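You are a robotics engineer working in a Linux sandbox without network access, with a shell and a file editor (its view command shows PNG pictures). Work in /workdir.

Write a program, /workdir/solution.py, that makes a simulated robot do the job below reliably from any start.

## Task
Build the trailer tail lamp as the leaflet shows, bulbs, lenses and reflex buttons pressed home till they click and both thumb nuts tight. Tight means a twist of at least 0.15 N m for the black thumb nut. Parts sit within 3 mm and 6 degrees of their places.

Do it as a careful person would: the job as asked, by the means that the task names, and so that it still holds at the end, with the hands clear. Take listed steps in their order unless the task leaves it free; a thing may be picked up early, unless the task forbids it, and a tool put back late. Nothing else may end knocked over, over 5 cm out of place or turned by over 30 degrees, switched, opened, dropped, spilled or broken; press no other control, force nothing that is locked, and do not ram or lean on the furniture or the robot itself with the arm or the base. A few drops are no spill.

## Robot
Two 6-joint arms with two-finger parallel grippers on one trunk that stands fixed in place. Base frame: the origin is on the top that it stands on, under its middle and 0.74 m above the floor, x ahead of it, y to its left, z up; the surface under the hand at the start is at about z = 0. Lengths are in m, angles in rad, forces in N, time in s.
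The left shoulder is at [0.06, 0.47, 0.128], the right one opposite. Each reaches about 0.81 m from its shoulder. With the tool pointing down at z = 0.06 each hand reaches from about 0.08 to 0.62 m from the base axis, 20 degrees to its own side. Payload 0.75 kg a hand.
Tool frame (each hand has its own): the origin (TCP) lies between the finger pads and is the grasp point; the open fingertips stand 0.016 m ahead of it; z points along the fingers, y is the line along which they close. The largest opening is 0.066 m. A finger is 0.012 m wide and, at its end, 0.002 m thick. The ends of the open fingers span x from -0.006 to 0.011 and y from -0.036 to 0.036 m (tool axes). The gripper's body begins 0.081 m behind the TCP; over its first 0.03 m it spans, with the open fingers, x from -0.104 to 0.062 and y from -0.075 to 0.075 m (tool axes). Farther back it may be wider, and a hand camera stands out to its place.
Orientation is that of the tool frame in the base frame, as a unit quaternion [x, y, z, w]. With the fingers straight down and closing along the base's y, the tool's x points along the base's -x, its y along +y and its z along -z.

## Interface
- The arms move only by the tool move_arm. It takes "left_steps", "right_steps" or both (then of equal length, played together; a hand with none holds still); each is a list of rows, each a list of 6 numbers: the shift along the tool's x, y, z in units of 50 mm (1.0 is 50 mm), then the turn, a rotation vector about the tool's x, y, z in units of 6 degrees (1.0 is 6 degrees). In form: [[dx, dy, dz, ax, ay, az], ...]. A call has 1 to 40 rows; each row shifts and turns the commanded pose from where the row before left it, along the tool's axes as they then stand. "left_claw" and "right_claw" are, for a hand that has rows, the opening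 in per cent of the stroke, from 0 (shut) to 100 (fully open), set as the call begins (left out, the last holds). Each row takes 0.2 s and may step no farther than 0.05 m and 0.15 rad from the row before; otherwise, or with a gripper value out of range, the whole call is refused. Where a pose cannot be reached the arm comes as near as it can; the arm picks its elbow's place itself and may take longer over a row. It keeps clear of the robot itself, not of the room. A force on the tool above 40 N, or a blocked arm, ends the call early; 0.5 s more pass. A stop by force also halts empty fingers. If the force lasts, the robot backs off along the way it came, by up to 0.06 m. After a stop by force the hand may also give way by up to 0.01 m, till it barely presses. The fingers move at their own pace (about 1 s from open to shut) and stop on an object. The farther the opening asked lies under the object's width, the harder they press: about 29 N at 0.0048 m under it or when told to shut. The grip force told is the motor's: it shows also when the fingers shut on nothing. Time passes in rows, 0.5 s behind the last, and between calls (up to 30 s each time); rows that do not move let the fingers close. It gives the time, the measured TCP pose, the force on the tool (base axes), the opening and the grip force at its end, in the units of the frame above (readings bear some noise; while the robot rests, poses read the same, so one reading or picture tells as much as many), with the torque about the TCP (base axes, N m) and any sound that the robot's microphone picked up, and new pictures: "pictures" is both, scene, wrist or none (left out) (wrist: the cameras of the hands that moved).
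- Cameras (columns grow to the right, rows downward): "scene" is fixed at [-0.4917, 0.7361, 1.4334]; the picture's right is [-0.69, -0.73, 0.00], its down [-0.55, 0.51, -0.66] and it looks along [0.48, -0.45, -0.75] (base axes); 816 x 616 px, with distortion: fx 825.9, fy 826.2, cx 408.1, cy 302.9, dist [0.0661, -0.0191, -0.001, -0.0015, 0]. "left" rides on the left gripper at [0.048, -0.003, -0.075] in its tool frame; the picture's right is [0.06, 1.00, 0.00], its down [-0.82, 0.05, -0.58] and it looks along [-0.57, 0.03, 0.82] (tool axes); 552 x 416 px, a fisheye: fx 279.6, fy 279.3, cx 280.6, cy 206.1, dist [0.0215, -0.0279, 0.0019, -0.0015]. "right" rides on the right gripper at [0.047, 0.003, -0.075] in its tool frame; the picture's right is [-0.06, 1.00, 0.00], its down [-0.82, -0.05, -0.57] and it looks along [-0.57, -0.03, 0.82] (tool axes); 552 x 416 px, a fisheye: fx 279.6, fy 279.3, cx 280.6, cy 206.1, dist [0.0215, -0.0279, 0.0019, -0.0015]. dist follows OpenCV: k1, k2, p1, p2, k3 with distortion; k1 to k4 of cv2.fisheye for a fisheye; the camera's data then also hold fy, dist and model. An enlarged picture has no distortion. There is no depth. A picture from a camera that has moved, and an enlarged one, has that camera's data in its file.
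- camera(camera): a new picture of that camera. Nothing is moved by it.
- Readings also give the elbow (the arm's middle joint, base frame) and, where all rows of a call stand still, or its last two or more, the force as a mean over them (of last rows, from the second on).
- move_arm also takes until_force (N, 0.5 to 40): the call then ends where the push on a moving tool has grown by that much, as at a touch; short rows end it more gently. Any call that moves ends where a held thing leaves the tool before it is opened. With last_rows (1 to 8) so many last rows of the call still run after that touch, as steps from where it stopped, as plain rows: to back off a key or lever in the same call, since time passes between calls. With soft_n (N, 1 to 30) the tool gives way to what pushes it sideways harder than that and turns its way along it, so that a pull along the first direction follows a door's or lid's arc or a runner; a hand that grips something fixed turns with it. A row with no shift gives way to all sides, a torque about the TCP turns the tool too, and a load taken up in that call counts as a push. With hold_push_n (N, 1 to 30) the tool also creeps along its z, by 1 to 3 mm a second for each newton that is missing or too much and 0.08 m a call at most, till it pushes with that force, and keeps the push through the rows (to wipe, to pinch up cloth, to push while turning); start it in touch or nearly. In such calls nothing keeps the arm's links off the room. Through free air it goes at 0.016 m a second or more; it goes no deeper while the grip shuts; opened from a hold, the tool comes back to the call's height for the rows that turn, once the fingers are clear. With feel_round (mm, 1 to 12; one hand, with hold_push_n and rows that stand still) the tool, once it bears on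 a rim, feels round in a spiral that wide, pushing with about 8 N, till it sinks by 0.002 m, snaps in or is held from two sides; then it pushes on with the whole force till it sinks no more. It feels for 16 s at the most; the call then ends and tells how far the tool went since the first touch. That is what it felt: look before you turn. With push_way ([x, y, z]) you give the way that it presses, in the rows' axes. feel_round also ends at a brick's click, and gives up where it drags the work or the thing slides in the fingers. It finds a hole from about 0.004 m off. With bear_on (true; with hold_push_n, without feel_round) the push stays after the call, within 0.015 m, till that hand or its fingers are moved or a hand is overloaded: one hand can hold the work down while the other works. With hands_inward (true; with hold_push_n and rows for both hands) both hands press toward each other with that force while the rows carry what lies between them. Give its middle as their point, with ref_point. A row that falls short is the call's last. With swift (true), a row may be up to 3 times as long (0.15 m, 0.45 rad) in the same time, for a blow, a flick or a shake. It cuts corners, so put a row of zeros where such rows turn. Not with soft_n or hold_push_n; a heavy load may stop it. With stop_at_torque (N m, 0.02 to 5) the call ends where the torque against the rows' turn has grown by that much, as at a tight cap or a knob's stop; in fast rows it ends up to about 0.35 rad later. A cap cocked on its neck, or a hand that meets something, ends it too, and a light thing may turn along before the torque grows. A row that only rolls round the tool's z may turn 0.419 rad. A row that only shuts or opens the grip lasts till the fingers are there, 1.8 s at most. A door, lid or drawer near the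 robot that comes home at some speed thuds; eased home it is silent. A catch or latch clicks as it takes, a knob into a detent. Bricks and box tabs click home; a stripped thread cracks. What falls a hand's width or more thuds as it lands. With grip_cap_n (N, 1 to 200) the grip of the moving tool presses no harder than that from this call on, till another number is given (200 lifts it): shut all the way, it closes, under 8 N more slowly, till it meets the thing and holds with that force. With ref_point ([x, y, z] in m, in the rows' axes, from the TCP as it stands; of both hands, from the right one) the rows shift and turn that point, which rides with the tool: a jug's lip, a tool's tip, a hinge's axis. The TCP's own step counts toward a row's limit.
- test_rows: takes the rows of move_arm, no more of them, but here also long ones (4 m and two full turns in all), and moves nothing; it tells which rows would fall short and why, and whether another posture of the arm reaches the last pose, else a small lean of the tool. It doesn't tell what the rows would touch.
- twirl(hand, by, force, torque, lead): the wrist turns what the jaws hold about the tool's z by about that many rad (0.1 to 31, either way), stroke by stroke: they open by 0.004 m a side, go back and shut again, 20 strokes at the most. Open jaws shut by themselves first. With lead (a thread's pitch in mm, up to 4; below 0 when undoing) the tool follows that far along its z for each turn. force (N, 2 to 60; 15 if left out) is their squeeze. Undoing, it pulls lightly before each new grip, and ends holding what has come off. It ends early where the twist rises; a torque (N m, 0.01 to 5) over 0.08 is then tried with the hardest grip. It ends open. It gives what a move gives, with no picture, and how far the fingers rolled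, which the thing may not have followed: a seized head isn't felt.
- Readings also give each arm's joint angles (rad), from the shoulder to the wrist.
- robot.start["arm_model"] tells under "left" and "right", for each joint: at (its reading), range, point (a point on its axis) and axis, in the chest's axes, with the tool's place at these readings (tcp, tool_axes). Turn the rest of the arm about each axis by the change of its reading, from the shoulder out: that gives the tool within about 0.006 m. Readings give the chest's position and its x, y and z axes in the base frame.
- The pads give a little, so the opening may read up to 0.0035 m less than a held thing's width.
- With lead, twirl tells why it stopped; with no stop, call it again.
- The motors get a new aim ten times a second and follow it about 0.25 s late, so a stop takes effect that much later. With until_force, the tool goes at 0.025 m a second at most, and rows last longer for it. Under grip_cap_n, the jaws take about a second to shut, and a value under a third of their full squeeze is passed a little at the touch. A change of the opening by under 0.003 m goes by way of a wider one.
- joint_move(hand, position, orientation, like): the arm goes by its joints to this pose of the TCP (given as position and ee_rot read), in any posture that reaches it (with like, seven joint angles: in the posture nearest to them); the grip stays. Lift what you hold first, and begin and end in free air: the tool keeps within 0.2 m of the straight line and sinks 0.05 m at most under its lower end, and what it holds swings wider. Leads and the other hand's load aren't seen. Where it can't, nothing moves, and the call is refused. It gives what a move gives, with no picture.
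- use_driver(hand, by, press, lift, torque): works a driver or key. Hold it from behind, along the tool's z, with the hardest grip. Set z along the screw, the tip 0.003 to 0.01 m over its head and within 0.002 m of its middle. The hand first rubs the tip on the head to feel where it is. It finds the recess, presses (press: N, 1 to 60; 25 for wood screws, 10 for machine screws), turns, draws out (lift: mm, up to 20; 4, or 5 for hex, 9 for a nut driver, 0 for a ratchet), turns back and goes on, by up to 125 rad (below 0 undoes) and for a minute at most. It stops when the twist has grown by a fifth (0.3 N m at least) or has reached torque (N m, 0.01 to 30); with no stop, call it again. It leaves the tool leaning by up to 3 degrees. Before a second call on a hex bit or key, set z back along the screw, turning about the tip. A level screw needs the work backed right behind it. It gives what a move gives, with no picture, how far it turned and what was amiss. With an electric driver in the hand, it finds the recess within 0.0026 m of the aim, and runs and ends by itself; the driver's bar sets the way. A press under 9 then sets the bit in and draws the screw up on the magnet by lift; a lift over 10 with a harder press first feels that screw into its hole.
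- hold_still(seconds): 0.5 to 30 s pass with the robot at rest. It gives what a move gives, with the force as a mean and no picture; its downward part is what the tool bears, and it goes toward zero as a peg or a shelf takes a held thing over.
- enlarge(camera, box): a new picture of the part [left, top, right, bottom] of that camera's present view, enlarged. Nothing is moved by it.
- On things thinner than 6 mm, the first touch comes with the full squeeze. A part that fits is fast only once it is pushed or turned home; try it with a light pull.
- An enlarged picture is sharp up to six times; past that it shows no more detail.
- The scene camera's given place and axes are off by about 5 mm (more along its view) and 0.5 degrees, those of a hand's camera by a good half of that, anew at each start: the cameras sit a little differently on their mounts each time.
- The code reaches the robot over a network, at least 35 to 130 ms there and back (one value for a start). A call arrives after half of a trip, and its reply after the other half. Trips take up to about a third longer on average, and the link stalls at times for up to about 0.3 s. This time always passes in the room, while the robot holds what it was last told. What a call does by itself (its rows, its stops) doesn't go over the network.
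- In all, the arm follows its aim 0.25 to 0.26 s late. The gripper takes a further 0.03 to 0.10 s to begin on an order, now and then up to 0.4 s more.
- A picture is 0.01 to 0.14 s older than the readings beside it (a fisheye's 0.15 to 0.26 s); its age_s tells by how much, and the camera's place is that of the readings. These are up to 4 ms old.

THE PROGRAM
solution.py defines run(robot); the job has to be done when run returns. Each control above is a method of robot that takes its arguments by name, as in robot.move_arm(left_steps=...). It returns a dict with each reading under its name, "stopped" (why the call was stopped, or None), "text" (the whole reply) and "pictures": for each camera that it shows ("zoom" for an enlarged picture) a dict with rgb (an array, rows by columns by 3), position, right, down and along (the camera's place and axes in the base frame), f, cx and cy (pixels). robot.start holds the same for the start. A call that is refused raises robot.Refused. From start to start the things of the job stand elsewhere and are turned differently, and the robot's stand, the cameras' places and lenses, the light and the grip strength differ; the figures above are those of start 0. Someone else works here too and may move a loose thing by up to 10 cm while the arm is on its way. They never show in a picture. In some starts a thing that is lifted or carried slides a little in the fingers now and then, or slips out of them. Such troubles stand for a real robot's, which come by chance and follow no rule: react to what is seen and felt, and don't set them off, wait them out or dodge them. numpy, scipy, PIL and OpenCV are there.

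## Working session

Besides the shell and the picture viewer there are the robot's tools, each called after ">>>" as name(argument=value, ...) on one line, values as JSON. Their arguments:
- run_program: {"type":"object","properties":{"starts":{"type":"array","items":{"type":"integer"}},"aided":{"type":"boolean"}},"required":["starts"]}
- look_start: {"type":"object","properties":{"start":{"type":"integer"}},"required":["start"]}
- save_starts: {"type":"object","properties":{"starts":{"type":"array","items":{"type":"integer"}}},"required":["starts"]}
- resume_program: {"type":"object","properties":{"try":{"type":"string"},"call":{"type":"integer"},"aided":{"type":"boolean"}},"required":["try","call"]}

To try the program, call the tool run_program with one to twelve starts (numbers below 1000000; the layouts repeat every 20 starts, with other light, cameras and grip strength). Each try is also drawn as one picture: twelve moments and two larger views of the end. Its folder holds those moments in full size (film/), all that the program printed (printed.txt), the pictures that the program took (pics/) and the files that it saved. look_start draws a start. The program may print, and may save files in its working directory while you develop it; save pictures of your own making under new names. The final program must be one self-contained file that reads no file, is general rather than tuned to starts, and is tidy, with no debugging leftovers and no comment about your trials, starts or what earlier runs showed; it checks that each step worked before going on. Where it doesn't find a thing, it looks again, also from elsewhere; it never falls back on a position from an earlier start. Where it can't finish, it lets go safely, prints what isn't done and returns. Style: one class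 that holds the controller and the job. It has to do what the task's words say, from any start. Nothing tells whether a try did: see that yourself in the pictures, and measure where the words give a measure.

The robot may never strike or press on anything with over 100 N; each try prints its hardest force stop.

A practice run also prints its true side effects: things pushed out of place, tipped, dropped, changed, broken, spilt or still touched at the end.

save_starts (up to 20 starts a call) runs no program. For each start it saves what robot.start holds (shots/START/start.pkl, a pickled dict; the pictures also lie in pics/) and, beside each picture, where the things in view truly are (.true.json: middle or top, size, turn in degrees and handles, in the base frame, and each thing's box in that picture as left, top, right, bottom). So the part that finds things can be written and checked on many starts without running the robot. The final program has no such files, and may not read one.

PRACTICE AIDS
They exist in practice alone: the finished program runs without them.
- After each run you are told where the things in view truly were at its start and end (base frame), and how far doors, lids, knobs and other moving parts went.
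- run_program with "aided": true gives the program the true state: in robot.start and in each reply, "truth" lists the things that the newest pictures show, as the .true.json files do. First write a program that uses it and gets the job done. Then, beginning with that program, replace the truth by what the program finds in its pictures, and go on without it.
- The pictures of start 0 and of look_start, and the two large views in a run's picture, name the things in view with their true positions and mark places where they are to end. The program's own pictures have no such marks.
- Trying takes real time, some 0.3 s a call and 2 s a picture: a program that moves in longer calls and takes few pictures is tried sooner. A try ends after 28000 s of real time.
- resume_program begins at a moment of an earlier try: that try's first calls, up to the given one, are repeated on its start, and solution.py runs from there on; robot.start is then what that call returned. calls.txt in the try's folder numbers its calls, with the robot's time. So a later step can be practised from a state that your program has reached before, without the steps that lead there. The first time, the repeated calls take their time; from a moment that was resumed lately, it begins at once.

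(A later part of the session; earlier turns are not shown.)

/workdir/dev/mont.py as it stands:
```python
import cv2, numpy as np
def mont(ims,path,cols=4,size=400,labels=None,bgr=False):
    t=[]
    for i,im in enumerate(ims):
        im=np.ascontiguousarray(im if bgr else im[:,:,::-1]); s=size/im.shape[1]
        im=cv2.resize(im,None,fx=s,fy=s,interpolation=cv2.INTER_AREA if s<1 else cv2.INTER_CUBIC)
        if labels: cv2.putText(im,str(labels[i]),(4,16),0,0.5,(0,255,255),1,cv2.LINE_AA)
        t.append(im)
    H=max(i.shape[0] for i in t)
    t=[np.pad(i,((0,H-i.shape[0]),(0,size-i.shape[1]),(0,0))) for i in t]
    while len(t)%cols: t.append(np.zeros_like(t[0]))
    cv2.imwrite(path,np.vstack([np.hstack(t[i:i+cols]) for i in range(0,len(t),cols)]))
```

>>> run_program(starts=[392,393,394,395,396,397,398,399,400,401,402,403])

```text
start 392: the program ran to its end; ended at 1399 s after 903 calls; force stops 0; side effects: none; picture: runs/048_start392/film.png
truly, at the start (base frame, m): silver reflector bowl middle [0.427, 0.325, 0.016], turned 143.0 degrees; silver reflector bowl middle [0.234, 0.256, 0.019], turned -79.0 degrees; silver reflector bowl middle [0.203, -0.024, 0.017], turned 64.0 degrees; lamp bezel middle [0.275, -0.085, 0.023], turned -90.0 degrees; orange bulb middle [0.536, 0.268, 0.028], turned -64.0 degrees; amber lens middle [0.306, -0.379, 0.031], turned 167.0 degrees; red bulb middle [0.338, 0.095, 0.028], turned 149.0 degrees; red lens middle [0.608, -0.533, 0.022], turned -95.0 degrees; white bulb middle [0.551, 0.19, 0.019], turned -101.0 degrees; frosted white lens middle [0.459, -0.293, 0.031], turned 29.0 degrees; black thumb nut middle [0.403, -0.384, 0.017], turned 119.0 degrees; red reflex button middle [0.271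, 0.123, 0.019], turned -177.0 degrees; black thumb nut middle [0.316, -0.265, 0.017], turned 154.0 degrees; red reflex button middle [0.419, 0.164, 0.019], turned -171.0 degrees; tail lamp housing middle [0.4, -0.085, 0.032], turned -90.0 degrees; tail lamp job board middle [0.375, -0.085, 0.011], turned -90.0 degrees
truly, at the end (base frame, m): lamp bezel middle [0.425, -0.086, 0.039], turned -90.0 degrees; amber lens middle [0.425, -0.013, 0.055], turned -111.0 degrees; red lens middle [0.425, -0.085, 0.055], turned -36.0 degrees; frosted white lens middle [0.426, -0.157, 0.055], turned 50.0 degrees; black thumb nut middle [0.424, 0.036, 0.049], turned 97.0 degrees; red reflex button middle [0.36, 0.031, 0.028], turned -158.0 degrees; black thumb nut middle [0.426, -0.206, 0.049], turned 128.0 degrees; red reflex button middle [0.362, -0.201, 0.028], turned 147.0 degrees
Trouble: the button is no longer where it was.
The lamp is built.

start 393: the program ran to its end; ended at 1321 s after 834 calls; force stops 0; side effects: none; picture: runs/048_start393/film.png
truly, at the start (base frame, m): silver reflector bowl middle [0.578, 0.343, 0.01], turned -133.0 degrees; silver reflector bowl middle [0.253, 0.319, 0.019], turned -104.0 degrees; silver reflector bowl middle [0.133, 0.304, 0.019], turned 158.0 degrees; lamp bezel middle [0.175, 0.015, 0.023], turned -90.0 degrees; orange bulb middle [0.171, 0.186, 0.028], turned 132.0 degrees; amber lens middle [0.416, 0.034, 0.031], turned -97.0 degrees; red bulb middle [0.189, 0.348, 0.028], turned 68.0 degrees; red lens middle [0.454, -0.3, 0.028], turned 141.0 degrees; white bulb middle [0.514, 0.278, 0.019], turned -32.0 degrees; frosted white lens middle [0.223, -0.325, 0.031], turned 167.0 degrees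; black thumb nut middle [0.418, -0.4, 0.008], turned 86.0 degrees; red reflex button middle [0.236, 0.425, 0.01], turned -128.0 degrees; black thumb nut middle [0.393, -0.128, 0.017], turned -88.0 degrees; red reflex button middle [0.404, 0.139, 0.019], turned 15.0 degrees; tail lamp housing middle [0.3, 0.015, 0.032], turned -90.0 degrees; tail lamp job board middle [0.275, 0.015, 0.011], turned -90.0 degrees
truly, at the end (base frame, m): lamp bezel middle [0.324, 0.015, 0.039], turned -90.0 degrees; amber lens middle [0.325, 0.087, 0.055], turned -109.0 degrees; red lens middle [0.325, 0.015, 0.055], turned -164.0 degrees; frosted white lens middle [0.325, -0.057, 0.055], turned -177.0 degrees; black thumb nut middle [0.325, 0.136, 0.049], turned -9.0 degrees; red reflex button middle [0.261, -0.101, 0.028], turned 84.0 degrees; black thumb nut middle [0.325, -0.106, 0.049], turned -127.0 degrees; red reflex button middle [0.261, 0.131, 0.028], turned 22.0 degrees
The lamp is built.

start 394: the program ran to its end; ended at 1509 s after 959 calls; force stops 0; side effects: none; picture: runs/048_start394/film.png
truly, at the start (base frame, m): silver reflector bowl middle [0.246, 0.162, 0.019], turned 163.0 degrees; silver reflector bowl middle [0.29, 0.23, 0.019], turned 152.0 degrees; silver reflector bowl middle [0.36, 0.142, 0.019], turned -53.0 degrees; lamp bezel middle [0.275, -0.035, 0.023], turned -90.0 degrees; orange bulb middle [0.569, 0.252, 0.01], turned -82.0 degrees; amber lens middle [0.348, -0.342, 0.031], turned -7.0 degrees; red bulb middle [0.463, 0.422, 0.019], turned -139.0 degrees; red lens middle [0.414, -0.449, 0.028], turned -69.0 degrees; white bulb middle [0.219, 0.047, 0.028], turned 3.0 degrees; frosted white lens middle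 [0.503, -0.379, 0.031], turned -32.0 degrees; black thumb nut middle [0.281, -0.201, 0.017], turned -177.0 degrees; red reflex button middle [0.467, 0.305, 0.019], turned 12.0 degrees; black thumb nut middle [0.554, -0.277, 0.012], turned -92.0 degrees; red reflex button middle [0.269, 0.335, 0.019], turned 55.0 degrees; tail lamp housing middle [0.4, -0.035, 0.032], turned -90.0 degrees; tail lamp job board middle [0.375, -0.035, 0.011], turned -90.0 degrees
truly, at the end (base frame, m): lamp bezel middle [0.424, -0.035, 0.039], turned -90.0 degrees; amber lens middle [0.424, 0.037, 0.055], turned 73.0 degrees; red lens middle [0.424, -0.035, 0.055], turned 43.0 degrees; frosted white lens middle [0.424, -0.107, 0.055], turned 5.0 degrees; black thumb nut middle [0.424, -0.156, 0.049], turned 154.0 degrees; red reflex button middle [0.36, 0.081, 0.028], turned -7.0 degrees; black thumb nut middle [0.424, 0.086, 0.049], turned -45.0 degrees; red reflex button middle [0.36, -0.151, 0.028], turned -15.0 degrees; green grease pot middle [0.365, 0.905, 0.028], turned -90.0 degrees
The lamp is built.

start 395: the program ran to its end; ended at 1337 s after 873 calls; force stops 0; side effects: none; picture: runs/048_start395/film.png
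truly, at the start (base frame, m): silver reflector bowl middle [0.487, 0.309, 0.019], turned 24.0 degrees; silver reflector bowl middle [0.475, 0.094, 0.019], turned -57.0 degrees; silver reflector bowl middle [0.222, 0.221, 0.019], turned -94.0 degrees; lamp bezel middle [0.225, -0.035, 0.023], turned -90.0 degrees; orange bulb middle [0.389, 0.241, 0.028], turned 49.0 degrees; amber lens middle [0.358, -0.294, 0.031], turned -35.0 degrees; red bulb middle [0.182, 0.282, 0.028], turned -131.0 degrees; red lens middle [0.472, -0.503, 0.022], turned -44.0 degrees; white bulb middle [0.413, 0.378, 0.019], turned -149.0 degrees; frosted white lens middle [0.24, -0.298, 0.031], turned -93.0 degrees; black thumb nut middle [0.341, -0.379, 0.017], turned 149.0 degrees; red reflex button middle [0.328, 0.356, 0.019], turned 35.0 degrees; black thumb nut middle [0.485, -0.357, 0.017], turned -132.0 degrees; red reflex button middle [0.142, 0.073, 0.01], turned 142.0 degrees; tail lamp housing middle [0.35, -0.035, 0.032], turned -90.0 degrees; tail lamp job board middle [0.325, -0.035, 0.011], turned -90.0 degrees
truly, at the end (base frame, m): lamp bezel middle [0.374, -0.036, 0.039], turned -90.0 degrees; amber lens middle [0.374, 0.037, 0.055], turned -10.0 degrees; red lens middle [0.374, -0.035, 0.055], turned 13.0 degrees; frosted white lens middle [0.374, -0.107, 0.055], turned -83.0 degrees; black thumb nut middle [0.374, 0.086, 0.049], turned 97.0 degrees; red reflex button middle [0.31, 0.081, 0.028], turned 16.0 degrees; black thumb nut middle [0.374, -0.156, 0.049], turned -122.0 degrees; red reflex button middle [0.31, -0.151, 0.028], turned 172.0 degrees; green grease pot middle [0.315, 0.905, 0.028], turned -90.0 degrees
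The lamp is built.

start 396: the program ran to its end; ended at 1268 s after 825 calls; force stops 0; side effects: none; picture: runs/048_start396/film.png
truly, at the start (base frame, m): silver reflector bowl middle [0.173, 0.238, 0.019], turned -107.0 degrees; silver reflector bowl middle [0.428, 0.469, 0.01], turned -48.0 degrees; silver reflector bowl middle [0.26, 0.329, 0.019], turned 9.0 degrees; lamp bezel middle [0.175, 0.015, 0.023], turned -90.0 degrees; orange bulb middle [0.282, 0.395, 0.028], turned 123.0 degrees; amber lens middle [0.454, -0.363, 0.028], turned 112.0 degrees; red bulb middle [0.266, 0.271, 0.028], turned 32.0 degrees; red lens middle [0.414, -0.111, 0.031], turned -1.0 degrees; white bulb middle [0.139, 0.329, 0.028], turned 179.0 degrees; frosted white lens middle [0.351, -0.255, 0.031], turned -85.0 degrees; black thumb nut middle [0.269, -0.354, 0.017], turned 113.0 degrees; red reflex button middle [0.347, 0.275, 0.019], turned -102.0 degrees; black thumb nut middle [0.438, -0.245, 0.017], turned 121.0 degrees; red reflex button middle [0.43, 0.213, 0.019], turned -56.0 degrees; tail lamp housing middle [0.3, 0.015, 0.032], turned -90.0 degrees; tail lamp job board middle [0.275, 0.015, 0.011], turned -90.0 degrees
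truly, at the end (base frame, m): lamp bezel middle [0.323, 0.015, 0.039], turned -90.0 degrees; amber lens middle [0.324, 0.086, 0.055], turned 170.0 degrees; red lens middle [0.324, 0.014, 0.055], turned 17.0 degrees; frosted white lens middle [0.323, -0.058, 0.055], turned -63.0 degrees; black thumb nut middle [0.324, 0.135, 0.049], turned 75.0 degrees; red reflex button middle [0.26, 0.13, 0.028], turned -103.0 degrees; black thumb nut middle [0.323, -0.107, 0.049], turned 70.0 degrees; red reflex button middle [0.259, -0.102, 0.028], turned -56.0 degrees
Trouble: the bulb is no longer where it was.
The lamp is built.

start 397: the program ran to its end; ended at 1255 s after 804 calls; force stops 0; side effects: none; picture: runs/048_start397/film.png
truly, at the start (base frame, m): silver reflector bowl middle [0.345, 0.157, 0.019], turned 111.0 degrees; silver reflector bowl middle [0.43, -0.075, 0.019], turned 78.0 degrees; silver reflector bowl middle [0.463, 0.395, 0.01], turned -59.0 degrees; lamp bezel middle [0.175, -0.035, 0.023], turned -90.0 degrees; orange bulb middle [0.241, 0.352, 0.028], turned -168.0 degrees; amber lens middle [0.293, -0.481, 0.022], turned 141.0 degrees; red bulb middle [0.421, 0.244, 0.028], turned -32.0 degrees; red lens middle [0.357, -0.346, 0.031], turned -25.0 degrees; white bulb middle [0.309, 0.338, 0.028], turned -158.0 degrees; frosted white lens middle [0.208, -0.342, 0.031], turned 35.0 degrees; black thumb nut middle [0.521, -0.292, 0.008], turned 149.0 degrees; red reflex button middle [0.228, 0.216, 0.019], turned 166.0 degrees; black thumb nut middle [0.548, -0.392, 0.008], turned -130.0 degrees; red reflex button middle [0.117, 0.191, 0.019], turned -45.0 degrees; tail lamp housing middle [0.3, -0.035,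 0.032], turned -90.0 degrees; tail lamp job board middle [0.275, -0.035, 0.011], turned -90.0 degrees
truly, at the end (base frame, m): lamp bezel middle [0.325, -0.036, 0.039], turned -90.0 degrees; amber lens middle [0.325, 0.037, 0.055], turned 124.0 degrees; red lens middle [0.325, -0.035, 0.055], turned 12.0 degrees; frosted white lens middle [0.325, -0.107, 0.055], turned 48.0 degrees; black thumb nut middle [0.325, 0.086, 0.049], turned 73.0 degrees; red reflex button middle [0.262, -0.151, 0.028], turned 149.0 degrees; black thumb nut middle [0.326, -0.156, 0.049], turned -127.0 degrees; red reflex button middle [0.261, 0.081, 0.028], turned -6.0 degrees
The lamp is built.

start 398: the program ran to its end; ended at 1426 s after 889 calls; force stops 0; side effects: none; picture: runs/048_start398/film.png
truly, at the start (base frame, m): silver reflector bowl middle [0.43, 0.355, 0.01], turned -33.0 degrees; silver reflector bowl middle [0.523, -0.066, 0.019], turned 2.0 degrees; silver reflector bowl middle [0.638, 0.164, 0.01], turned -1.0 degrees; lamp bezel middle [0.275, -0.085, 0.023], turned -90.0 degrees; orange bulb middle [0.49, 0.078, 0.028], turned 17.0 degrees; amber lens middle [0.335, -0.522, 0.022], turned 3.0 degrees; red bulb middle [0.483, 0.299, 0.028], turned 54.0 degrees; red lens middle [0.545, -0.497, 0.026], turned 152.0 degrees; white bulb middle [0.221, 0.132, 0.028], turned -126.0 degrees; frosted white lens middle [0.328, -0.333, 0.031], turned -87.0 degrees; black thumb nut middle [0.461, -0.265, 0.017], turned 161.0 degrees; red reflex button middle [0.3, 0.13, 0.019], turned 103.0 degrees; black thumb nut middle [0.529, -0.381, 0.017], turned -55.0 degrees; red reflex button middle [0.554, 0.299, 0.01], turned 163.0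 degrees; tail lamp housing middle [0.4, -0.085, 0.032], turned -90.0 degrees; tail lamp job board middle [0.375, -0.085, 0.011], turned -90.0 degrees
truly, at the end (base frame, m): lamp bezel middle [0.423, -0.084, 0.039], turned -89.0 degrees; amber lens middle [0.422, -0.013, 0.055], turned 33.0 degrees; red lens middle [0.423, -0.085, 0.055], turned -123.0 degrees; frosted white lens middle [0.424, -0.157, 0.055], turned -69.0 degrees; black thumb nut middle [0.425, -0.206, 0.049], turned 154.0 degrees; red reflex button middle [0.358, 0.031, 0.028], turned 63.0 degrees; black thumb nut middle [0.422, 0.036, 0.049], turned -37.0 degrees; red reflex button middle [0.36, -0.201, 0.028], turned 29.0 degrees
The lamp is built.

start 399: the program ran to its end; ended at 1286 s after 830 calls; force stops 0; side effects: none; picture: runs/048_start399/film.png
truly, at the start (base frame, m): silver reflector bowl middle [0.5, 0.219, 0.016], turned 153.0 degrees; silver reflector bowl middle [0.445, 0.066, 0.019], turned 173.0 degrees; silver reflector bowl middle [0.443, 0.364, 0.019], turned 25.0 degrees; lamp bezel middle [0.225, -0.035, 0.023], turned -90.0 degrees; orange bulb middle [0.308, 0.158, 0.028], turned -34.0 degrees; amber lens middle [0.27, -0.312, 0.031], turned 58.0 degrees; red bulb middle [0.245, 0.356, 0.028], turned -24.0 degrees; red lens middle [0.382, -0.45, 0.027], turned -164.0 degrees; white bulb middle [0.432, 0.26, 0.028], turned 24.0 degrees; frosted white lens middle [0.455, -0.074, 0.031], turned 4.0 degrees; black thumb nut middle [0.567, -0.374, 0.008], turned -41.0 degrees; red reflex button middle [0.318, 0.364, 0.019], turned 142.0 degrees; black thumb nut middle [0.468, -0.012, 0.017], turned 82.0 degrees; red reflex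 button middle [0.146, -0.014, 0.01], turned -175.0 degrees; tail lamp housing middle [0.35, -0.035, 0.032], turned -90.0 degrees; tail lamp job board middle [0.325, -0.035, 0.011], turned -90.0 degrees
truly, at the end (base frame, m): lamp bezel middle [0.374, -0.035, 0.039], turned -90.0 degrees; amber lens middle [0.374, 0.037, 0.055], turned 156.0 degrees; red lens middle [0.374, -0.035, 0.055], turned -53.0 degrees; frosted white lens middle [0.375, -0.107, 0.055], turned 14.0 degrees; black thumb nut middle [0.375, -0.156, 0.049], turned -38.0 degrees; red reflex button middle [0.31, 0.081, 0.028], turned 122.0 degrees; black thumb nut middle [0.374, 0.086, 0.049], turned 14.0 degrees; red reflex button middle [0.311, -0.151, 0.028], turned 170.0 degrees
The lamp is built.

start 400: the program ran to its end; ended at 1430 s after 901 calls; force stops 0; side effects: none; picture: runs/048_start400/film.png
truly, at the start (base frame, m): silver reflector bowl middle [0.381, 0.308, 0.019], turned -125.0 degrees; silver reflector bowl middle [0.521, -0.067, 0.019], turned 47.0 degrees; silver reflector bowl middle [0.553, 0.243, 0.015], turned 81.0 degrees; lamp bezel middle [0.275, -0.085, 0.023], turned -90.0 degrees; orange bulb middle [0.522, 0.122, 0.028], turned 124.0 degrees; amber lens middle [0.649, -0.346, 0.022], turned 99.0 degrees; red bulb middle [0.24, 0.153, 0.028], turned 104.0 degrees; red lens middle [0.371, -0.415, 0.031], turned 117.0 degrees; white bulb middle [0.274, 0.196, 0.028], turned -52.0 degrees; frosted white lens middle [0.386, -0.318, 0.031], turned 91.0 degrees; black thumb nut middle [0.537, -0.137, 0.017], turned -7.0 degrees; red reflex button middle [0.265, 0.083, 0.019], turned -86.0 degrees; black thumb nut middle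 [0.533, -0.308, 0.017], turned 116.0 degrees; red reflex button middle [0.304, 0.274, 0.019], turned -81.0 degrees; tail lamp housing middle [0.4, -0.085, 0.032], turned -90.0 degrees; tail lamp job board middle [0.375, -0.085, 0.011], turned -90.0 degrees
truly, at the end (base frame, m): lamp bezel middle [0.423, -0.086, 0.039], turned -90.0 degrees; amber lens middle [0.423, -0.013, 0.055], turned 141.0 degrees; red lens middle [0.423, -0.085, 0.055], turned 161.0 degrees; frosted white lens middle [0.424, -0.157, 0.055], turned 104.0 degrees; black thumb nut middle [0.423, 0.036, 0.049], turned -32.0 degrees; red reflex button middle [0.359, 0.03, 0.028], turned -66.0 degrees; black thumb nut middle [0.424, -0.206, 0.049], turned 76.0 degrees; red reflex button middle [0.36, -0.202, 0.028], turned -121.0 degrees
Trouble: the fingers do not get round the nut.
The lamp is built.

start 401: the program ran to its end; ended at 1477 s after 925 calls; force stops 0; side effects: none; picture: runs/048_start401/film.png
truly, at the start (base frame, m): silver reflector bowl middle [0.547, 0.272, 0.017], turned -133.0 degrees; silver reflector bowl middle [0.303, 0.127, 0.019], turned 33.0 degrees; silver reflector bowl middle [0.291, 0.235, 0.019], turned 175.0 degrees; lamp bezel middle [0.275, -0.085, 0.023], turned -90.0 degrees; orange bulb middle [0.587, 0.2, 0.019], turned -28.0 degrees; amber lens middle [0.321, -0.428, 0.031], turned 113.0 degrees; red bulb middle [0.395, 0.218, 0.028], turned 14.0 degrees; red lens middle [0.381, -0.331, 0.031], turned -178.0 degrees; white bulb middle [0.558, 0.05, 0.016], turned -102.0 degrees; frosted white lens middle [0.297, -0.341, 0.031], turned -32.0 degrees; black thumb nut middle [0.55, -0.351, 0.009], turned 126.0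 degrees; red reflex button middle [0.2, 0.095, 0.01], turned 120.0 degrees; black thumb nut middle [0.27, -0.265, 0.017], turned -151.0 degrees; red reflex button middle [0.382, 0.336, 0.01], turned 121.0 degrees; tail lamp housing middle [0.4, -0.085, 0.032], turned -90.0 degrees; tail lamp job board middle [0.375, -0.085, 0.011], turned -90.0 degrees
truly, at the end (base frame, m): lamp bezel middle [0.424, -0.085, 0.039], turned -90.0 degrees; amber lens middle [0.424, -0.013, 0.055], turned -156.0 degrees; red lens middle [0.424, -0.085, 0.055], turned -153.0 degrees; frosted white lens middle [0.425, -0.157, 0.055], turned -14.0 degrees; black thumb nut middle [0.423, 0.036, 0.049], turned 155.0 degrees; red reflex button middle [0.362, -0.202, 0.028], turned -10.0 degrees; black thumb nut middle [0.426, -0.206, 0.049], turned -172.0 degrees; red reflex button middle [0.359, 0.03, 0.028], turned 160.0 degrees; green grease pot middle [0.365, 0.855, 0.028], turned -90.0 degrees; spares board middle [0.26, 0.895, 0.005], turned -90.0 degrees
The lamp is built.

start 402: the program ran to its end; ended at 1450 s after 921 calls; force stops 0; side effects: none; picture: runs/048_start402/film.png
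truly, at the start (base frame, m): silver reflector bowl middle [0.222, 0.148, 0.019], turned 153.0 degrees; silver reflector bowl middle [0.381, 0.356, 0.019], turned 176.0 degrees; silver reflector bowl middle [0.454, -0.097, 0.019], turned 79.0 degrees; lamp bezel middle [0.225, -0.035, 0.023], turned -90.0 degrees; orange bulb middle [0.516, 0.358, 0.009], turned 90.0 degrees; amber lens middle [0.351, -0.406, 0.031], turned -90.0 degrees; red bulb middle [0.323, 0.178, 0.028], turned 121.0 degrees; red lens middle [0.358, -0.274, 0.031], turned 91.0 degrees; white bulb middle [0.553, 0.226, 0.019], turned -171.0 degrees; frosted white lens middle [0.459, 0.001, 0.031], turned 2.0 degrees; black thumb nut middle [0.242, -0.216, 0.017], turned -34.0 degrees; red reflex button middle [0.416, 0.176, 0.019], turned 5.0 degrees; black thumb nut middle [0.417, -0.207, 0.017], turned -98.0 degrees; red reflex button middle [0.331, 0.277, 0.019], turned -160.0 degrees; tail lamp housing middle [0.35, -0.035, 0.032], turned -90.0 degrees; tail lamp job board middle [0.325, -0.035, 0.011], turned -90.0 degrees
truly, at the end (base frame, m): lamp bezel middle [0.373, -0.036, 0.039], turned -90.0 degrees; amber lens middle [0.373, 0.037, 0.055], turned -5.0 degrees; red lens middle [0.373, -0.035, 0.055], turned 103.0 degrees; frosted white lens middle [0.374, -0.107, 0.055], turned 4.0 degrees; black thumb nut middle [0.373, 0.086, 0.049], turned -96.0 degrees; red reflex button middle [0.309, 0.081, 0.028], turned 5.0 degrees; black thumb nut middle [0.374, -0.156, 0.049], turned -123.0 degrees; red reflex button middle [0.31, -0.151, 0.028], turned -134.0 degrees
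The lamp is built.

start 403: the program ran to its end; ended at 1279 s after 832 calls; force stops 0; side effects: none; picture: runs/048_start403/film.png
truly, at the start (base frame, m): silver reflector bowl middle [0.181, 0.281, 0.019], turned 92.0 degrees; silver reflector bowl middle [0.38, 0.272, 0.019], turned -17.0 degrees; silver reflector bowl middle [0.271, 0.396, 0.019], turned -145.0 degrees; lamp bezel middle [0.225, 0.015, 0.023], turned -90.0 degrees; orange bulb middle [0.447, 0.192, 0.028], turned 1.0 degrees; amber lens middle [0.242, -0.186, 0.031], turned -128.0 degrees; red bulb middle [0.489, 0.426, 0.019], turned -77.0 degrees; red lens middle [0.367, -0.357, 0.031], turned 99.0 degrees; white bulb middle [0.396, 0.199, 0.028], turned 95.0 degrees; frosted white lens middle [0.441, -0.182, 0.031], turned -77.0 degrees; black thumb nut middle [0.477, -0.117, 0.017], turned -95.0 degrees; red reflex button middle [0.485, 0.33, 0.019], turned -22.0 degrees; black thumb nut middle [0.311, -0.162, 0.017], turned -96.0 degrees; red reflex button middle [0.15, 0.193, 0.01], turned 14.0 degrees; tail lamp housing middle [0.35, 0.015, 0.032], turned -90.0 degrees; tail lamp job board middle [0.325, 0.015, 0.011], turned -90.0 degrees
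truly, at the end (base frame, m): lamp bezel middle [0.374, 0.014, 0.039], turned -90.0 degrees; amber lens middle [0.374, 0.087, 0.055], turned -108.0 degrees; red lens middle [0.375, 0.015, 0.055], turned 143.0 degrees; frosted white lens middle [0.375, -0.057, 0.055], turned -67.0 degrees; black thumb nut middle [0.374, 0.136, 0.049], turned 173.0 degrees; red reflex button middle [0.31, 0.13, 0.028], turned -43.0 degrees; black thumb nut middle [0.375, -0.106, 0.049], turned -150.0 degrees; red reflex button middle [0.311, -0.102, 0.028], turned 165.0 degrees
The lamp is built.
```

```bash
cd /workdir/dev; cat > fm.py <<'E'
import sys,glob,os,cv2
from mont import mont
ims=[];lab=[]
for run in sorted(glob.glob(f'/workdir/runs/{sys.argv[1]}_*')):
    fs=sorted((int(os.path.basename(f).split('_')[0]),f) for f in glob.glob(run+'/pics/*t.png'))
    film=cv2.imread(run+'/film.png'); ims.append(film[640:960,130:560]); lab.append(run[-3:])
mont(ims,'/workdir/pics/m.png',4,430,lab,bgr=True)
E
python3 fm.py 048; md5sum ../solution.py
```

```text
35364070536d4c8bfee1118f010b1cf6  ../solution.py
```

View /workdir/pics/m.png

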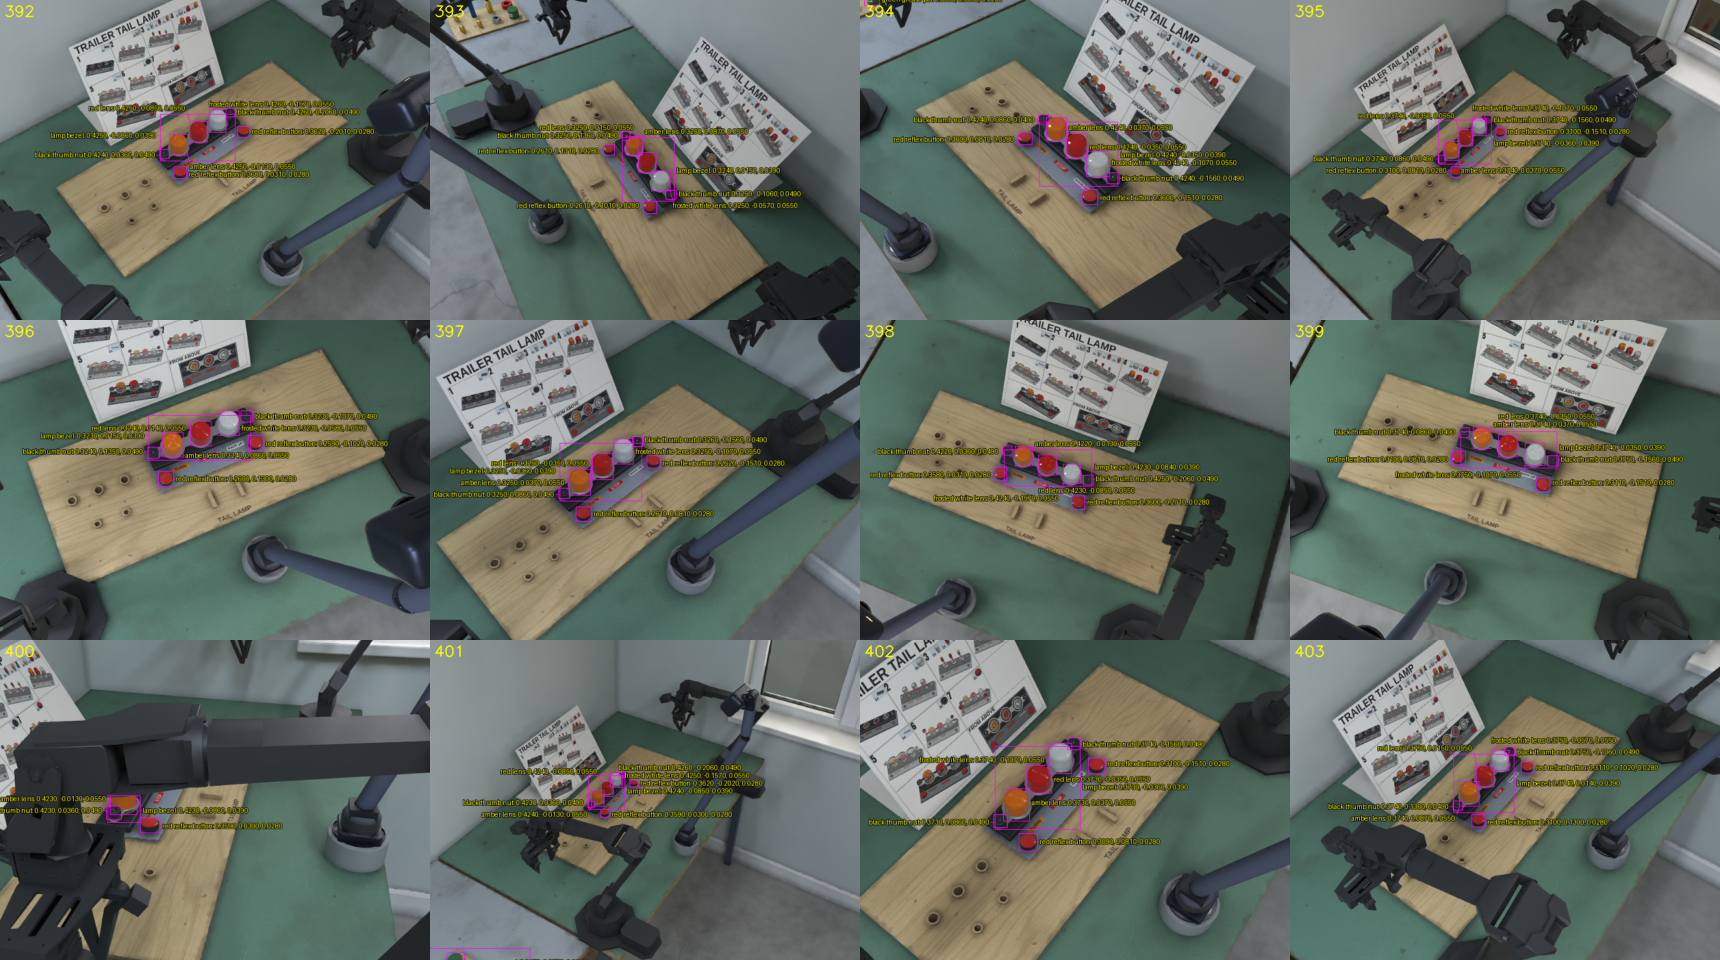

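>>> run_program(starts=[404,405,406,407,408,409,410,411])

```text
start 404: the program ran to its end; ended at 1438 s after 913 calls; force stops 0; side effects: none; picture: runs/049_start404/film.png
truly, at the start (base frame, m): silver reflector bowl middle [0.489, 0.332, 0.019], turned -136.0 degrees; silver reflector bowl middle [0.206, 0.274, 0.019], turned -47.0 degrees; silver reflector bowl middle [0.459, 0.035, 0.019], turned 88.0 degrees; lamp bezel middle [0.225, -0.035, 0.023], turned -90.0 degrees; orange bulb middle [0.171, 0.12, 0.028], turned 72.0 degrees; amber lens middle [0.35, -0.378, 0.031], turned -85.0 degrees; red bulb middle [0.456, 0.137, 0.028], turned -153.0 degrees; red lens middle [0.618, -0.353, 0.022], turned 62.0 degrees; white bulb middle [0.433, 0.298, 0.028], turned -141.0 degrees; frosted white lens middle [0.39, -0.286, 0.031], turned -4.0 degrees; black thumb nut middle [0.217, -0.21, 0.017], turned 54.0 degrees; red reflex button middle [0.272, 0.335, 0.019], turned -78.0 degrees; black thumb nut middle [0.477, -0.149, 0.017], turned -118.0 degrees; red reflex button middle [0.365, 0.258, 0.019], turned -158.0 degrees; tail lamp housing middle [0.35, -0.035, 0.032], turned -90.0 degrees; tail lamp job board middle [0.325, -0.035, 0.011], turned -90.0 degrees
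truly, at the end (base frame, m): lamp bezel middle [0.374, -0.036, 0.039], turned -90.0 degrees; amber lens middle [0.374, 0.037, 0.055], turned -21.0 degrees; red lens middle [0.375, -0.035, 0.055], turned 102.0 degrees; frosted white lens middle [0.375, -0.107, 0.055], turned 16.0 degrees; black thumb nut middle [0.375, -0.156, 0.049], turned 8.0 degrees; red reflex button middle [0.31, 0.081, 0.028], turned -78.0 degrees; black thumb nut middle [0.374, 0.086, 0.049], turned -173.0 degrees; red reflex button middle [0.311, -0.151, 0.028], turned 47.0 degrees
Trouble: the lens is no longer where it was.
The lamp is built.

start 405: the program ran to its end; ended at 1239 s after 806 calls; force stops 0; side effects: none; picture: runs/049_start405/film.png
truly, at the start (base frame, m): silver reflector bowl middle [0.346, 0.296, 0.019], turned -8.0 degrees; silver reflector bowl middle [0.151, 0.272, 0.019], turned -150.0 degrees; silver reflector bowl middle [0.43, 0.196, 0.019], turned -5.0 degrees; lamp bezel middle [0.175, 0.015, 0.023], turned -90.0 degrees; orange bulb middle [0.277, 0.253, 0.028], turned -72.0 degrees; amber lens middle [0.19, -0.215, 0.031], turned -177.0 degrees; red bulb middle [0.145, 0.212, 0.028], turned -95.0 degrees; red lens middle [0.264, -0.23, 0.031], turned 76.0 degrees; white bulb middle [0.365, 0.41, 0.028], turned -23.0 degrees; frosted white lens middle [0.234, -0.319, 0.031], turned -175.0 degrees; black thumb nut middle [0.098, -0.078, 0.009], turned 38.0 degrees; red reflex button middle [0.255, 0.371, 0.019], turned -26.0 degrees; black thumb nut middle [0.427, -0.102, 0.017], turned -179.0 degrees; red reflex button middle [0.423, 0.424, 0.01], turned -79.0 degrees; tail lamp housing middle [0.3, 0.015, 0.032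], turned -90.0 degrees; tail lamp job board middle [0.275, 0.015, 0.011], turned -90.0 degrees
truly, at the end (base frame, m): lamp bezel middle [0.324, 0.013, 0.039], turned -90.0 degrees; amber lens middle [0.325, 0.086, 0.055], turned -107.0 degrees; red lens middle [0.325, 0.014, 0.055], turned 93.0 degrees; frosted white lens middle [0.324, -0.058, 0.055], turned -156.0 degrees; black thumb nut middle [0.325, 0.135, 0.049], turned -96.0 degrees; red reflex button middle [0.261, 0.13, 0.028], turned -26.0 degrees; black thumb nut middle [0.324, -0.107, 0.049], turned 145.0 degrees; red reflex button middle [0.26, -0.102, 0.028], turned -144.0 degrees
The lamp is built.

start 406: the program ran to its end; ended at 1295 s after 864 calls; force stops 0; side effects: none; picture: runs/049_start406/film.png
truly, at the start (base frame, m): silver reflector bowl middle [0.141, 0.226, 0.019], turned -24.0 degrees; silver reflector bowl middle [0.437, 0.382, 0.019], turned -112.0 degrees; silver reflector bowl middle [0.295, 0.428, 0.015], turned 7.0 degrees; lamp bezel middle [0.175, 0.015, 0.023], turned -90.0 degrees; orange bulb middle [0.388, 0.404, 0.028], turned -176.0 degrees; amber lens middle [0.237, -0.301, 0.031], turned 79.0 degrees; red bulb middle [0.336, 0.258, 0.028], turned -60.0 degrees; red lens middle [0.329, -0.353, 0.031], turned -43.0 degrees; white bulb middle [0.233, 0.298, 0.028], turned -101.0 degrees; frosted white lens middle [0.416, -0.129, 0.031], turned 158.0 degrees; black thumb nut middle [0.202, -0.167, 0.017], turned -46.0 degrees; red reflex button middle [0.431, 0.314, 0.019], turned -23.0 degrees; black thumb nut middle [0.522, -0.243, 0.008], turned 42.0 degrees; red reflex button middle [0.202, 0.357, 0.019], turned -101.0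 degrees; tail lamp housing middle [0.3, 0.015, 0.032], turned -90.0 degrees; tail lamp job board middle [0.275, 0.015, 0.011], turned -90.0 degrees
truly, at the end (base frame, m): lamp bezel middle [0.324, 0.014, 0.039], turned -90.0 degrees; amber lens middle [0.324, 0.087, 0.055], turned -173.0 degrees; red lens middle [0.324, 0.015, 0.055], turned -4.0 degrees; frosted white lens middle [0.324, -0.057, 0.055], turned 177.0 degrees; black thumb nut middle [0.324, -0.106, 0.049], turned -160.0 degrees; red reflex button middle [0.26, 0.13, 0.028], turned -44.0 degrees; black thumb nut middle [0.324, 0.136, 0.049], turned 129.0 degrees; red reflex button middle [0.26, -0.102, 0.028], turned 91.0 degrees
Trouble: the bowl is no longer where it was.
The lamp is built.

start 407: the program ran to its end; ended at 1464 s after 959 calls; force stops 0; side effects: none; picture: runs/049_start407/film.png
truly, at the start (base frame, m): silver reflector bowl middle [0.336, 0.254, 0.019], turned 14.0 degrees; silver reflector bowl middle [0.266, 0.125, 0.019], turned -16.0 degrees; silver reflector bowl middle [0.55, 0.188, 0.016], turned 9.0 degrees; lamp bezel middle [0.275, -0.085, 0.023], turned -90.0 degrees; orange bulb middle [0.462, 0.25, 0.028], turned -165.0 degrees; amber lens middle [0.483, -0.458, 0.031], turned 177.0 degrees; red bulb middle [0.413, 0.307, 0.028], turned 108.0 degrees; red lens middle [0.356, -0.435, 0.031], turned 179.0 degrees; white bulb middle [0.411, 0.086, 0.028], turned -167.0 degrees; frosted white lens middle [0.262, -0.275, 0.031], turned 5.0 degrees; black thumb nut middle [0.507, -0.337, 0.017], turned -50.0 degrees; red reflex button middle [0.252, 0.199, 0.019], turned 87.0 degrees; black thumb nut middle [0.202, -0.12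, 0.012], turned -16.0 degrees; red reflex button middle [0.569, 0.265, 0.01], turned 165.0 degrees; tail lamp housing middle [0.4, -0.085, 0.032], turned -90.0 degrees; tail lamp job board middle [0.375, -0.085, 0.011], turned -90.0 degrees
truly, at the end (base frame, m): lamp bezel middle [0.425, -0.084, 0.039], turned -90.0 degrees; amber lens middle [0.425, -0.013, 0.055], turned -130.0 degrees; red lens middle [0.425, -0.085, 0.055], turned -138.0 degrees; frosted white lens middle [0.426, -0.157, 0.055], turned -3.0 degrees; black thumb nut middle [0.427, -0.206, 0.049], turned -57.0 degrees; red reflex button middle [0.363, -0.201, 0.028], turned 69.0 degrees; black thumb nut middle [0.424, 0.036, 0.049], turned -164.0 degrees; red reflex button middle [0.36, 0.031, 0.028], turned 152.0 degrees
Trouble: the bulb is no longer where it was.
The lamp is built.

start 408: the program ran to its end; ended at 1312 s after 891 calls; force stops 0; side effects: none; picture: runs/049_start408/film.png
truly, at the start (base frame, m): silver reflector bowl middle [0.276, 0.339, 0.019], turned 56.0 degrees; silver reflector bowl middle [0.463, 0.129, 0.019], turned 14.0 degrees; silver reflector bowl middle [0.393, 0.156, 0.019], turned -112.0 degrees; lamp bezel middle [0.225, -0.035, 0.023], turned -90.0 degrees; orange bulb middle [0.375, 0.364, 0.028], turned 118.0 degrees; amber lens middle [0.203, -0.233, 0.031], turned 174.0 degrees; red bulb middle [0.328, 0.435, 0.019], turned -174.0 degrees; red lens middle [0.432, -0.359, 0.031], turned -151.0 degrees; white bulb middle [0.257, 0.193, 0.028], turned -175.0 degrees; frosted white lens middle [0.285, -0.477, 0.022], turned 154.0 degrees; black thumb nut middle [0.503, -0.303, 0.008], turned -150.0 degrees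; red reflex button middle [0.311, 0.158, 0.019], turned 92.0 degrees; black thumb nut middle [0.444, -0.127, 0.017], turned -93.0 degrees; red reflex button middle [0.376, 0.289, 0.019], turned -81.0 degrees; tail lamp housing middle [0.35, -0.035, 0.032], turned -90.0 degrees; tail lamp job board middle [0.325, -0.035, 0.011], turned -90.0 degrees
truly, at the end (base frame, m): lamp bezel middle [0.374, -0.036, 0.039], turned -90.0 degrees; amber lens middle [0.374, 0.037, 0.055], turned 106.0 degrees; red lens middle [0.374, -0.035, 0.055], turned -118.0 degrees; frosted white lens middle [0.374, -0.107, 0.055], turned -152.0 degrees; black thumb nut middle [0.374, 0.086, 0.049], turned -169.0 degrees; red reflex button middle [0.31, 0.08, 0.028], turned 84.0 degrees; black thumb nut middle [0.374, -0.156, 0.049], turned -103.0 degrees; red reflex button middle [0.31, -0.152, 0.028], turned -158.0 degrees
The lamp is built.

start 409: the program ran to its end; ended at 1372 s after 882 calls; force stops 0; side effects: none; picture: runs/049_start409/film.png
truly, at the start (base frame, m): silver reflector bowl middle [0.315, 0.355, 0.019], turned 73.0 degrees; silver reflector bowl middle [0.213, 0.271, 0.019], turned 170.0 degrees; silver reflector bowl middle [0.417, 0.352, 0.019], turned -158.0 degrees; lamp bezel middle [0.225, 0.015, 0.023], turned -90.0 degrees; orange bulb middle [0.507, -0.072, 0.016], turned 54.0 degrees; amber lens middle [0.29, -0.338, 0.031], turned 152.0 degrees; red bulb middle [0.218, 0.382, 0.028], turned 83.0 degrees; red lens middle [0.397, -0.394, 0.029], turned 91.0 degrees; white bulb middle [0.3, 0.203, 0.028], turned -160.0 degrees; frosted white lens middle [0.463, 0.126, 0.031], turned 39.0 degrees; black thumb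 nut middle [0.397, -0.316, 0.017], turned 98.0 degrees; red reflex button middle [0.299, 0.432, 0.01], turned 168.0 degrees; black thumb nut middle [0.462, -0.147, 0.017], turned -116.0 degrees; red reflex button middle [0.51, 0.363, 0.01], turned -146.0 degrees; tail lamp housing middle [0.35, 0.015, 0.032], turned -90.0 degrees; tail lamp job board middle [0.325, 0.015, 0.011], turned -90.0 degrees
truly, at the end (base frame, m): lamp bezel middle [0.373, 0.015, 0.039], turned -91.0 degrees; amber lens middle [0.374, 0.086, 0.055], turned -98.0 degrees; red lens middle [0.373, 0.014, 0.055], turned -138.0 degrees; frosted white lens middle [0.373, -0.058, 0.055], turned 18.0 degrees; black thumb nut middle [0.374, 0.135, 0.049], turned 66.0 degrees; red reflex button middle [0.309, -0.101, 0.028], turned 35.0 degrees; black thumb nut middle [0.373, -0.107, 0.049], turned -156.0 degrees; red reflex button middle [0.31, 0.131, 0.028], turned -179.0 degrees
The lamp is built.

start 410: the program ran to its end; ended at 1397 s after 888 calls; force stops 0; side effects: none; picture: runs/049_start410/film.png
truly, at the start (base frame, m): silver reflector bowl middle [0.261, 0.261, 0.019], turned -16.0 degrees; silver reflector bowl middle [0.549, 0.284, 0.016], turned -177.0 degrees; silver reflector bowl middle [0.249, 0.113, 0.019], turned -31.0 degrees; lamp bezel middle [0.275, -0.085, 0.023], turned -90.0 degrees; orange bulb middle [0.35, 0.177, 0.028], turned 68.0 degrees; amber lens middle [0.375, -0.437, 0.031], turned 167.0 degrees; red bulb middle [0.394, 0.08, 0.028], turned 11.0 degrees; red lens middle [0.489, -0.5, 0.027], turned 32.0 degrees; white bulb middle [0.317, 0.293, 0.028], turned -9.0 degrees; frosted white lens middle [0.416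, -0.276, 0.031], turned -122.0 degrees; black thumb nut middle [0.552, -0.347, 0.009], turned 116.0 degrees; red reflex button middle [0.529, 0.118, 0.019], turned -157.0 degrees; black thumb nut middle [0.512, -0.14, 0.017], turned -140.0 degrees; red reflex button middle [0.423, 0.297, 0.019], turned -166.0 degrees; tail lamp housing middle [0.4, -0.085, 0.032], turned -90.0 degrees; tail lamp job board middle [0.375, -0.085, 0.011], turned -90.0 degrees
truly, at the end (base frame, m): lamp bezel middle [0.424, -0.085, 0.039], turned -90.0 degrees; amber lens middle [0.423, -0.013, 0.055], turned -152.0 degrees; red lens middle [0.424, -0.085, 0.055], turned 148.0 degrees; frosted white lens middle [0.424, -0.157, 0.055], turned -109.0 degrees; black thumb nut middle [0.422, 0.036, 0.049], turned 124.0 degrees; red reflex button middle [0.361, -0.201, 0.028], turned 155.0 degrees; black thumb nut middle [0.425, -0.206, 0.049], turned 174.0 degrees; red reflex button middle [0.358, 0.031, 0.028], turned -175.0 degrees
The lamp is built.

start 411: the program ran to its end; ended at 1618 s after 1081 calls; force stops 0; side effects: none; picture: runs/049_start411/film.png
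truly, at the start (base frame, m): silver reflector bowl middle [0.546, 0.218, 0.017], turned -138.0 degrees; silver reflector bowl middle [0.244, 0.266, 0.019], turned -86.0 degrees; silver reflector bowl middle [0.241, 0.201, 0.019], turned 12.0 degrees; lamp bezel middle [0.275, -0.085, 0.023], turned -90.0 degrees; orange bulb middle [0.286, 0.088, 0.028], turned -66.0 degrees; amber lens middle [0.457, -0.518, 0.022], turned -95.0 degrees; red bulb middle [0.423, 0.298, 0.028], turned 17.0 degrees; red lens middle [0.25, -0.275, 0.031], turned 13.0 degrees; white bulb middle [0.213, -0.064, 0.028], turned -68.0 degrees; frosted white lens middle [0.52, -0.038, 0.031], turned -24.0 degrees; black thumb nut middle [0.307, -0.379, 0.017], turned 5.0 degrees; red reflex button middle [0.379, 0.327, 0.01], turned -85.0 degrees; black thumb nut middle [0.358, -0.266, 0.017], turned 135.0 degrees; red reflex button middle [0.429, 0.166, 0.019], turned 101.0 degrees; tail lamp housing middle [0.4, -0.085, 0.032], turned -90.0 degrees; tail lamp job board middle [0.375, -0.085, 0.011], turned -90.0 degrees
truly, at the end (base frame, m): lamp bezel middle [0.424, -0.085, 0.039], turned -90.0 degrees; amber lens middle [0.424, -0.013, 0.055], turned -36.0 degrees; red lens middle [0.424, -0.085, 0.055], turned 15.0 degrees; frosted white lens middle [0.424, -0.157, 0.055], turned -43.0 degrees; black thumb nut middle [0.424, 0.036, 0.049], turned -81.0 degrees; red reflex button middle [0.36, -0.201, 0.028], turned -124.0 degrees; black thumb nut middle [0.424, -0.206, 0.049], turned 118.0 degrees; red reflex button middle [0.36, 0.031, 0.028], turned 105.0 degrees
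The lamp is built.
```

```bash
cd /workdir; md5sum solution.py dev/v2.py; wc -l solution.py; ls -d runs/049* runs/048*; cd dev; python3 fm.py 049; for d in /workdir/runs/048* /workdir/runs/049*; do echo "== $d"; tail -n 6 $d/printed.txt; done
```

```text
35364070536d4c8bfee1118f010b1cf6  solution.py
35364070536d4c8bfee1118f010b1cf6  dev/v2.py
1859 solution.py
runs/048_start392
runs/048_start393
runs/048_start394
runs/048_start395
runs/048_start396
runs/048_start397
runs/048_start398
runs/048_start399
runs/048_start400
runs/048_start401
runs/048_start402
runs/048_start403
runs/049_start404
runs/049_start405
runs/049_start406
runs/049_start407
runs/049_start408
runs/049_start409
runs/049_start410
runs/049_start411
== /workdir/runs/048_start392
Trouble: the button is no longer where it was.
The lamp is built.
== /workdir/runs/048_start393
The lamp is built.
== /workdir/runs/048_start394
The lamp is built.
== /workdir/runs/048_start395
The lamp is built.
== /workdir/runs/048_start396
Trouble: the bulb is no longer where it was.
The lamp is built.
== /workdir/runs/048_start397
The lamp is built.
== /workdir/runs/048_start398
The lamp is built.
== /workdir/runs/048_start399
The lamp is built.
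== /workdir/runs/048_start400
Trouble: the fingers do not get round the nut.
The lamp is built.
== /workdir/runs/048_start401
The lamp is built.
== /workdir/runs/048_start402
The lamp is built.
== /workdir/runs/048_start403
The lamp is built.
== /workdir/runs/049_start404
Trouble: the lens is no longer where it was.
The lamp is built.
== /workdir/runs/049_start405
The lamp is built.
== /workdir/runs/049_start406
Trouble: the bowl is no longer where it was.
The lamp is built.
== /workdir/runs/049_start407
Trouble: the bulb is no longer where it was.
The lamp is built.
== /workdir/runs/049_start408
The lamp is built.
== /workdir/runs/049_start409
The lamp is built.
== /workdir/runs/049_start410
The lamp is built.
== /workdir/runs/049_start411
The lamp is built.
```

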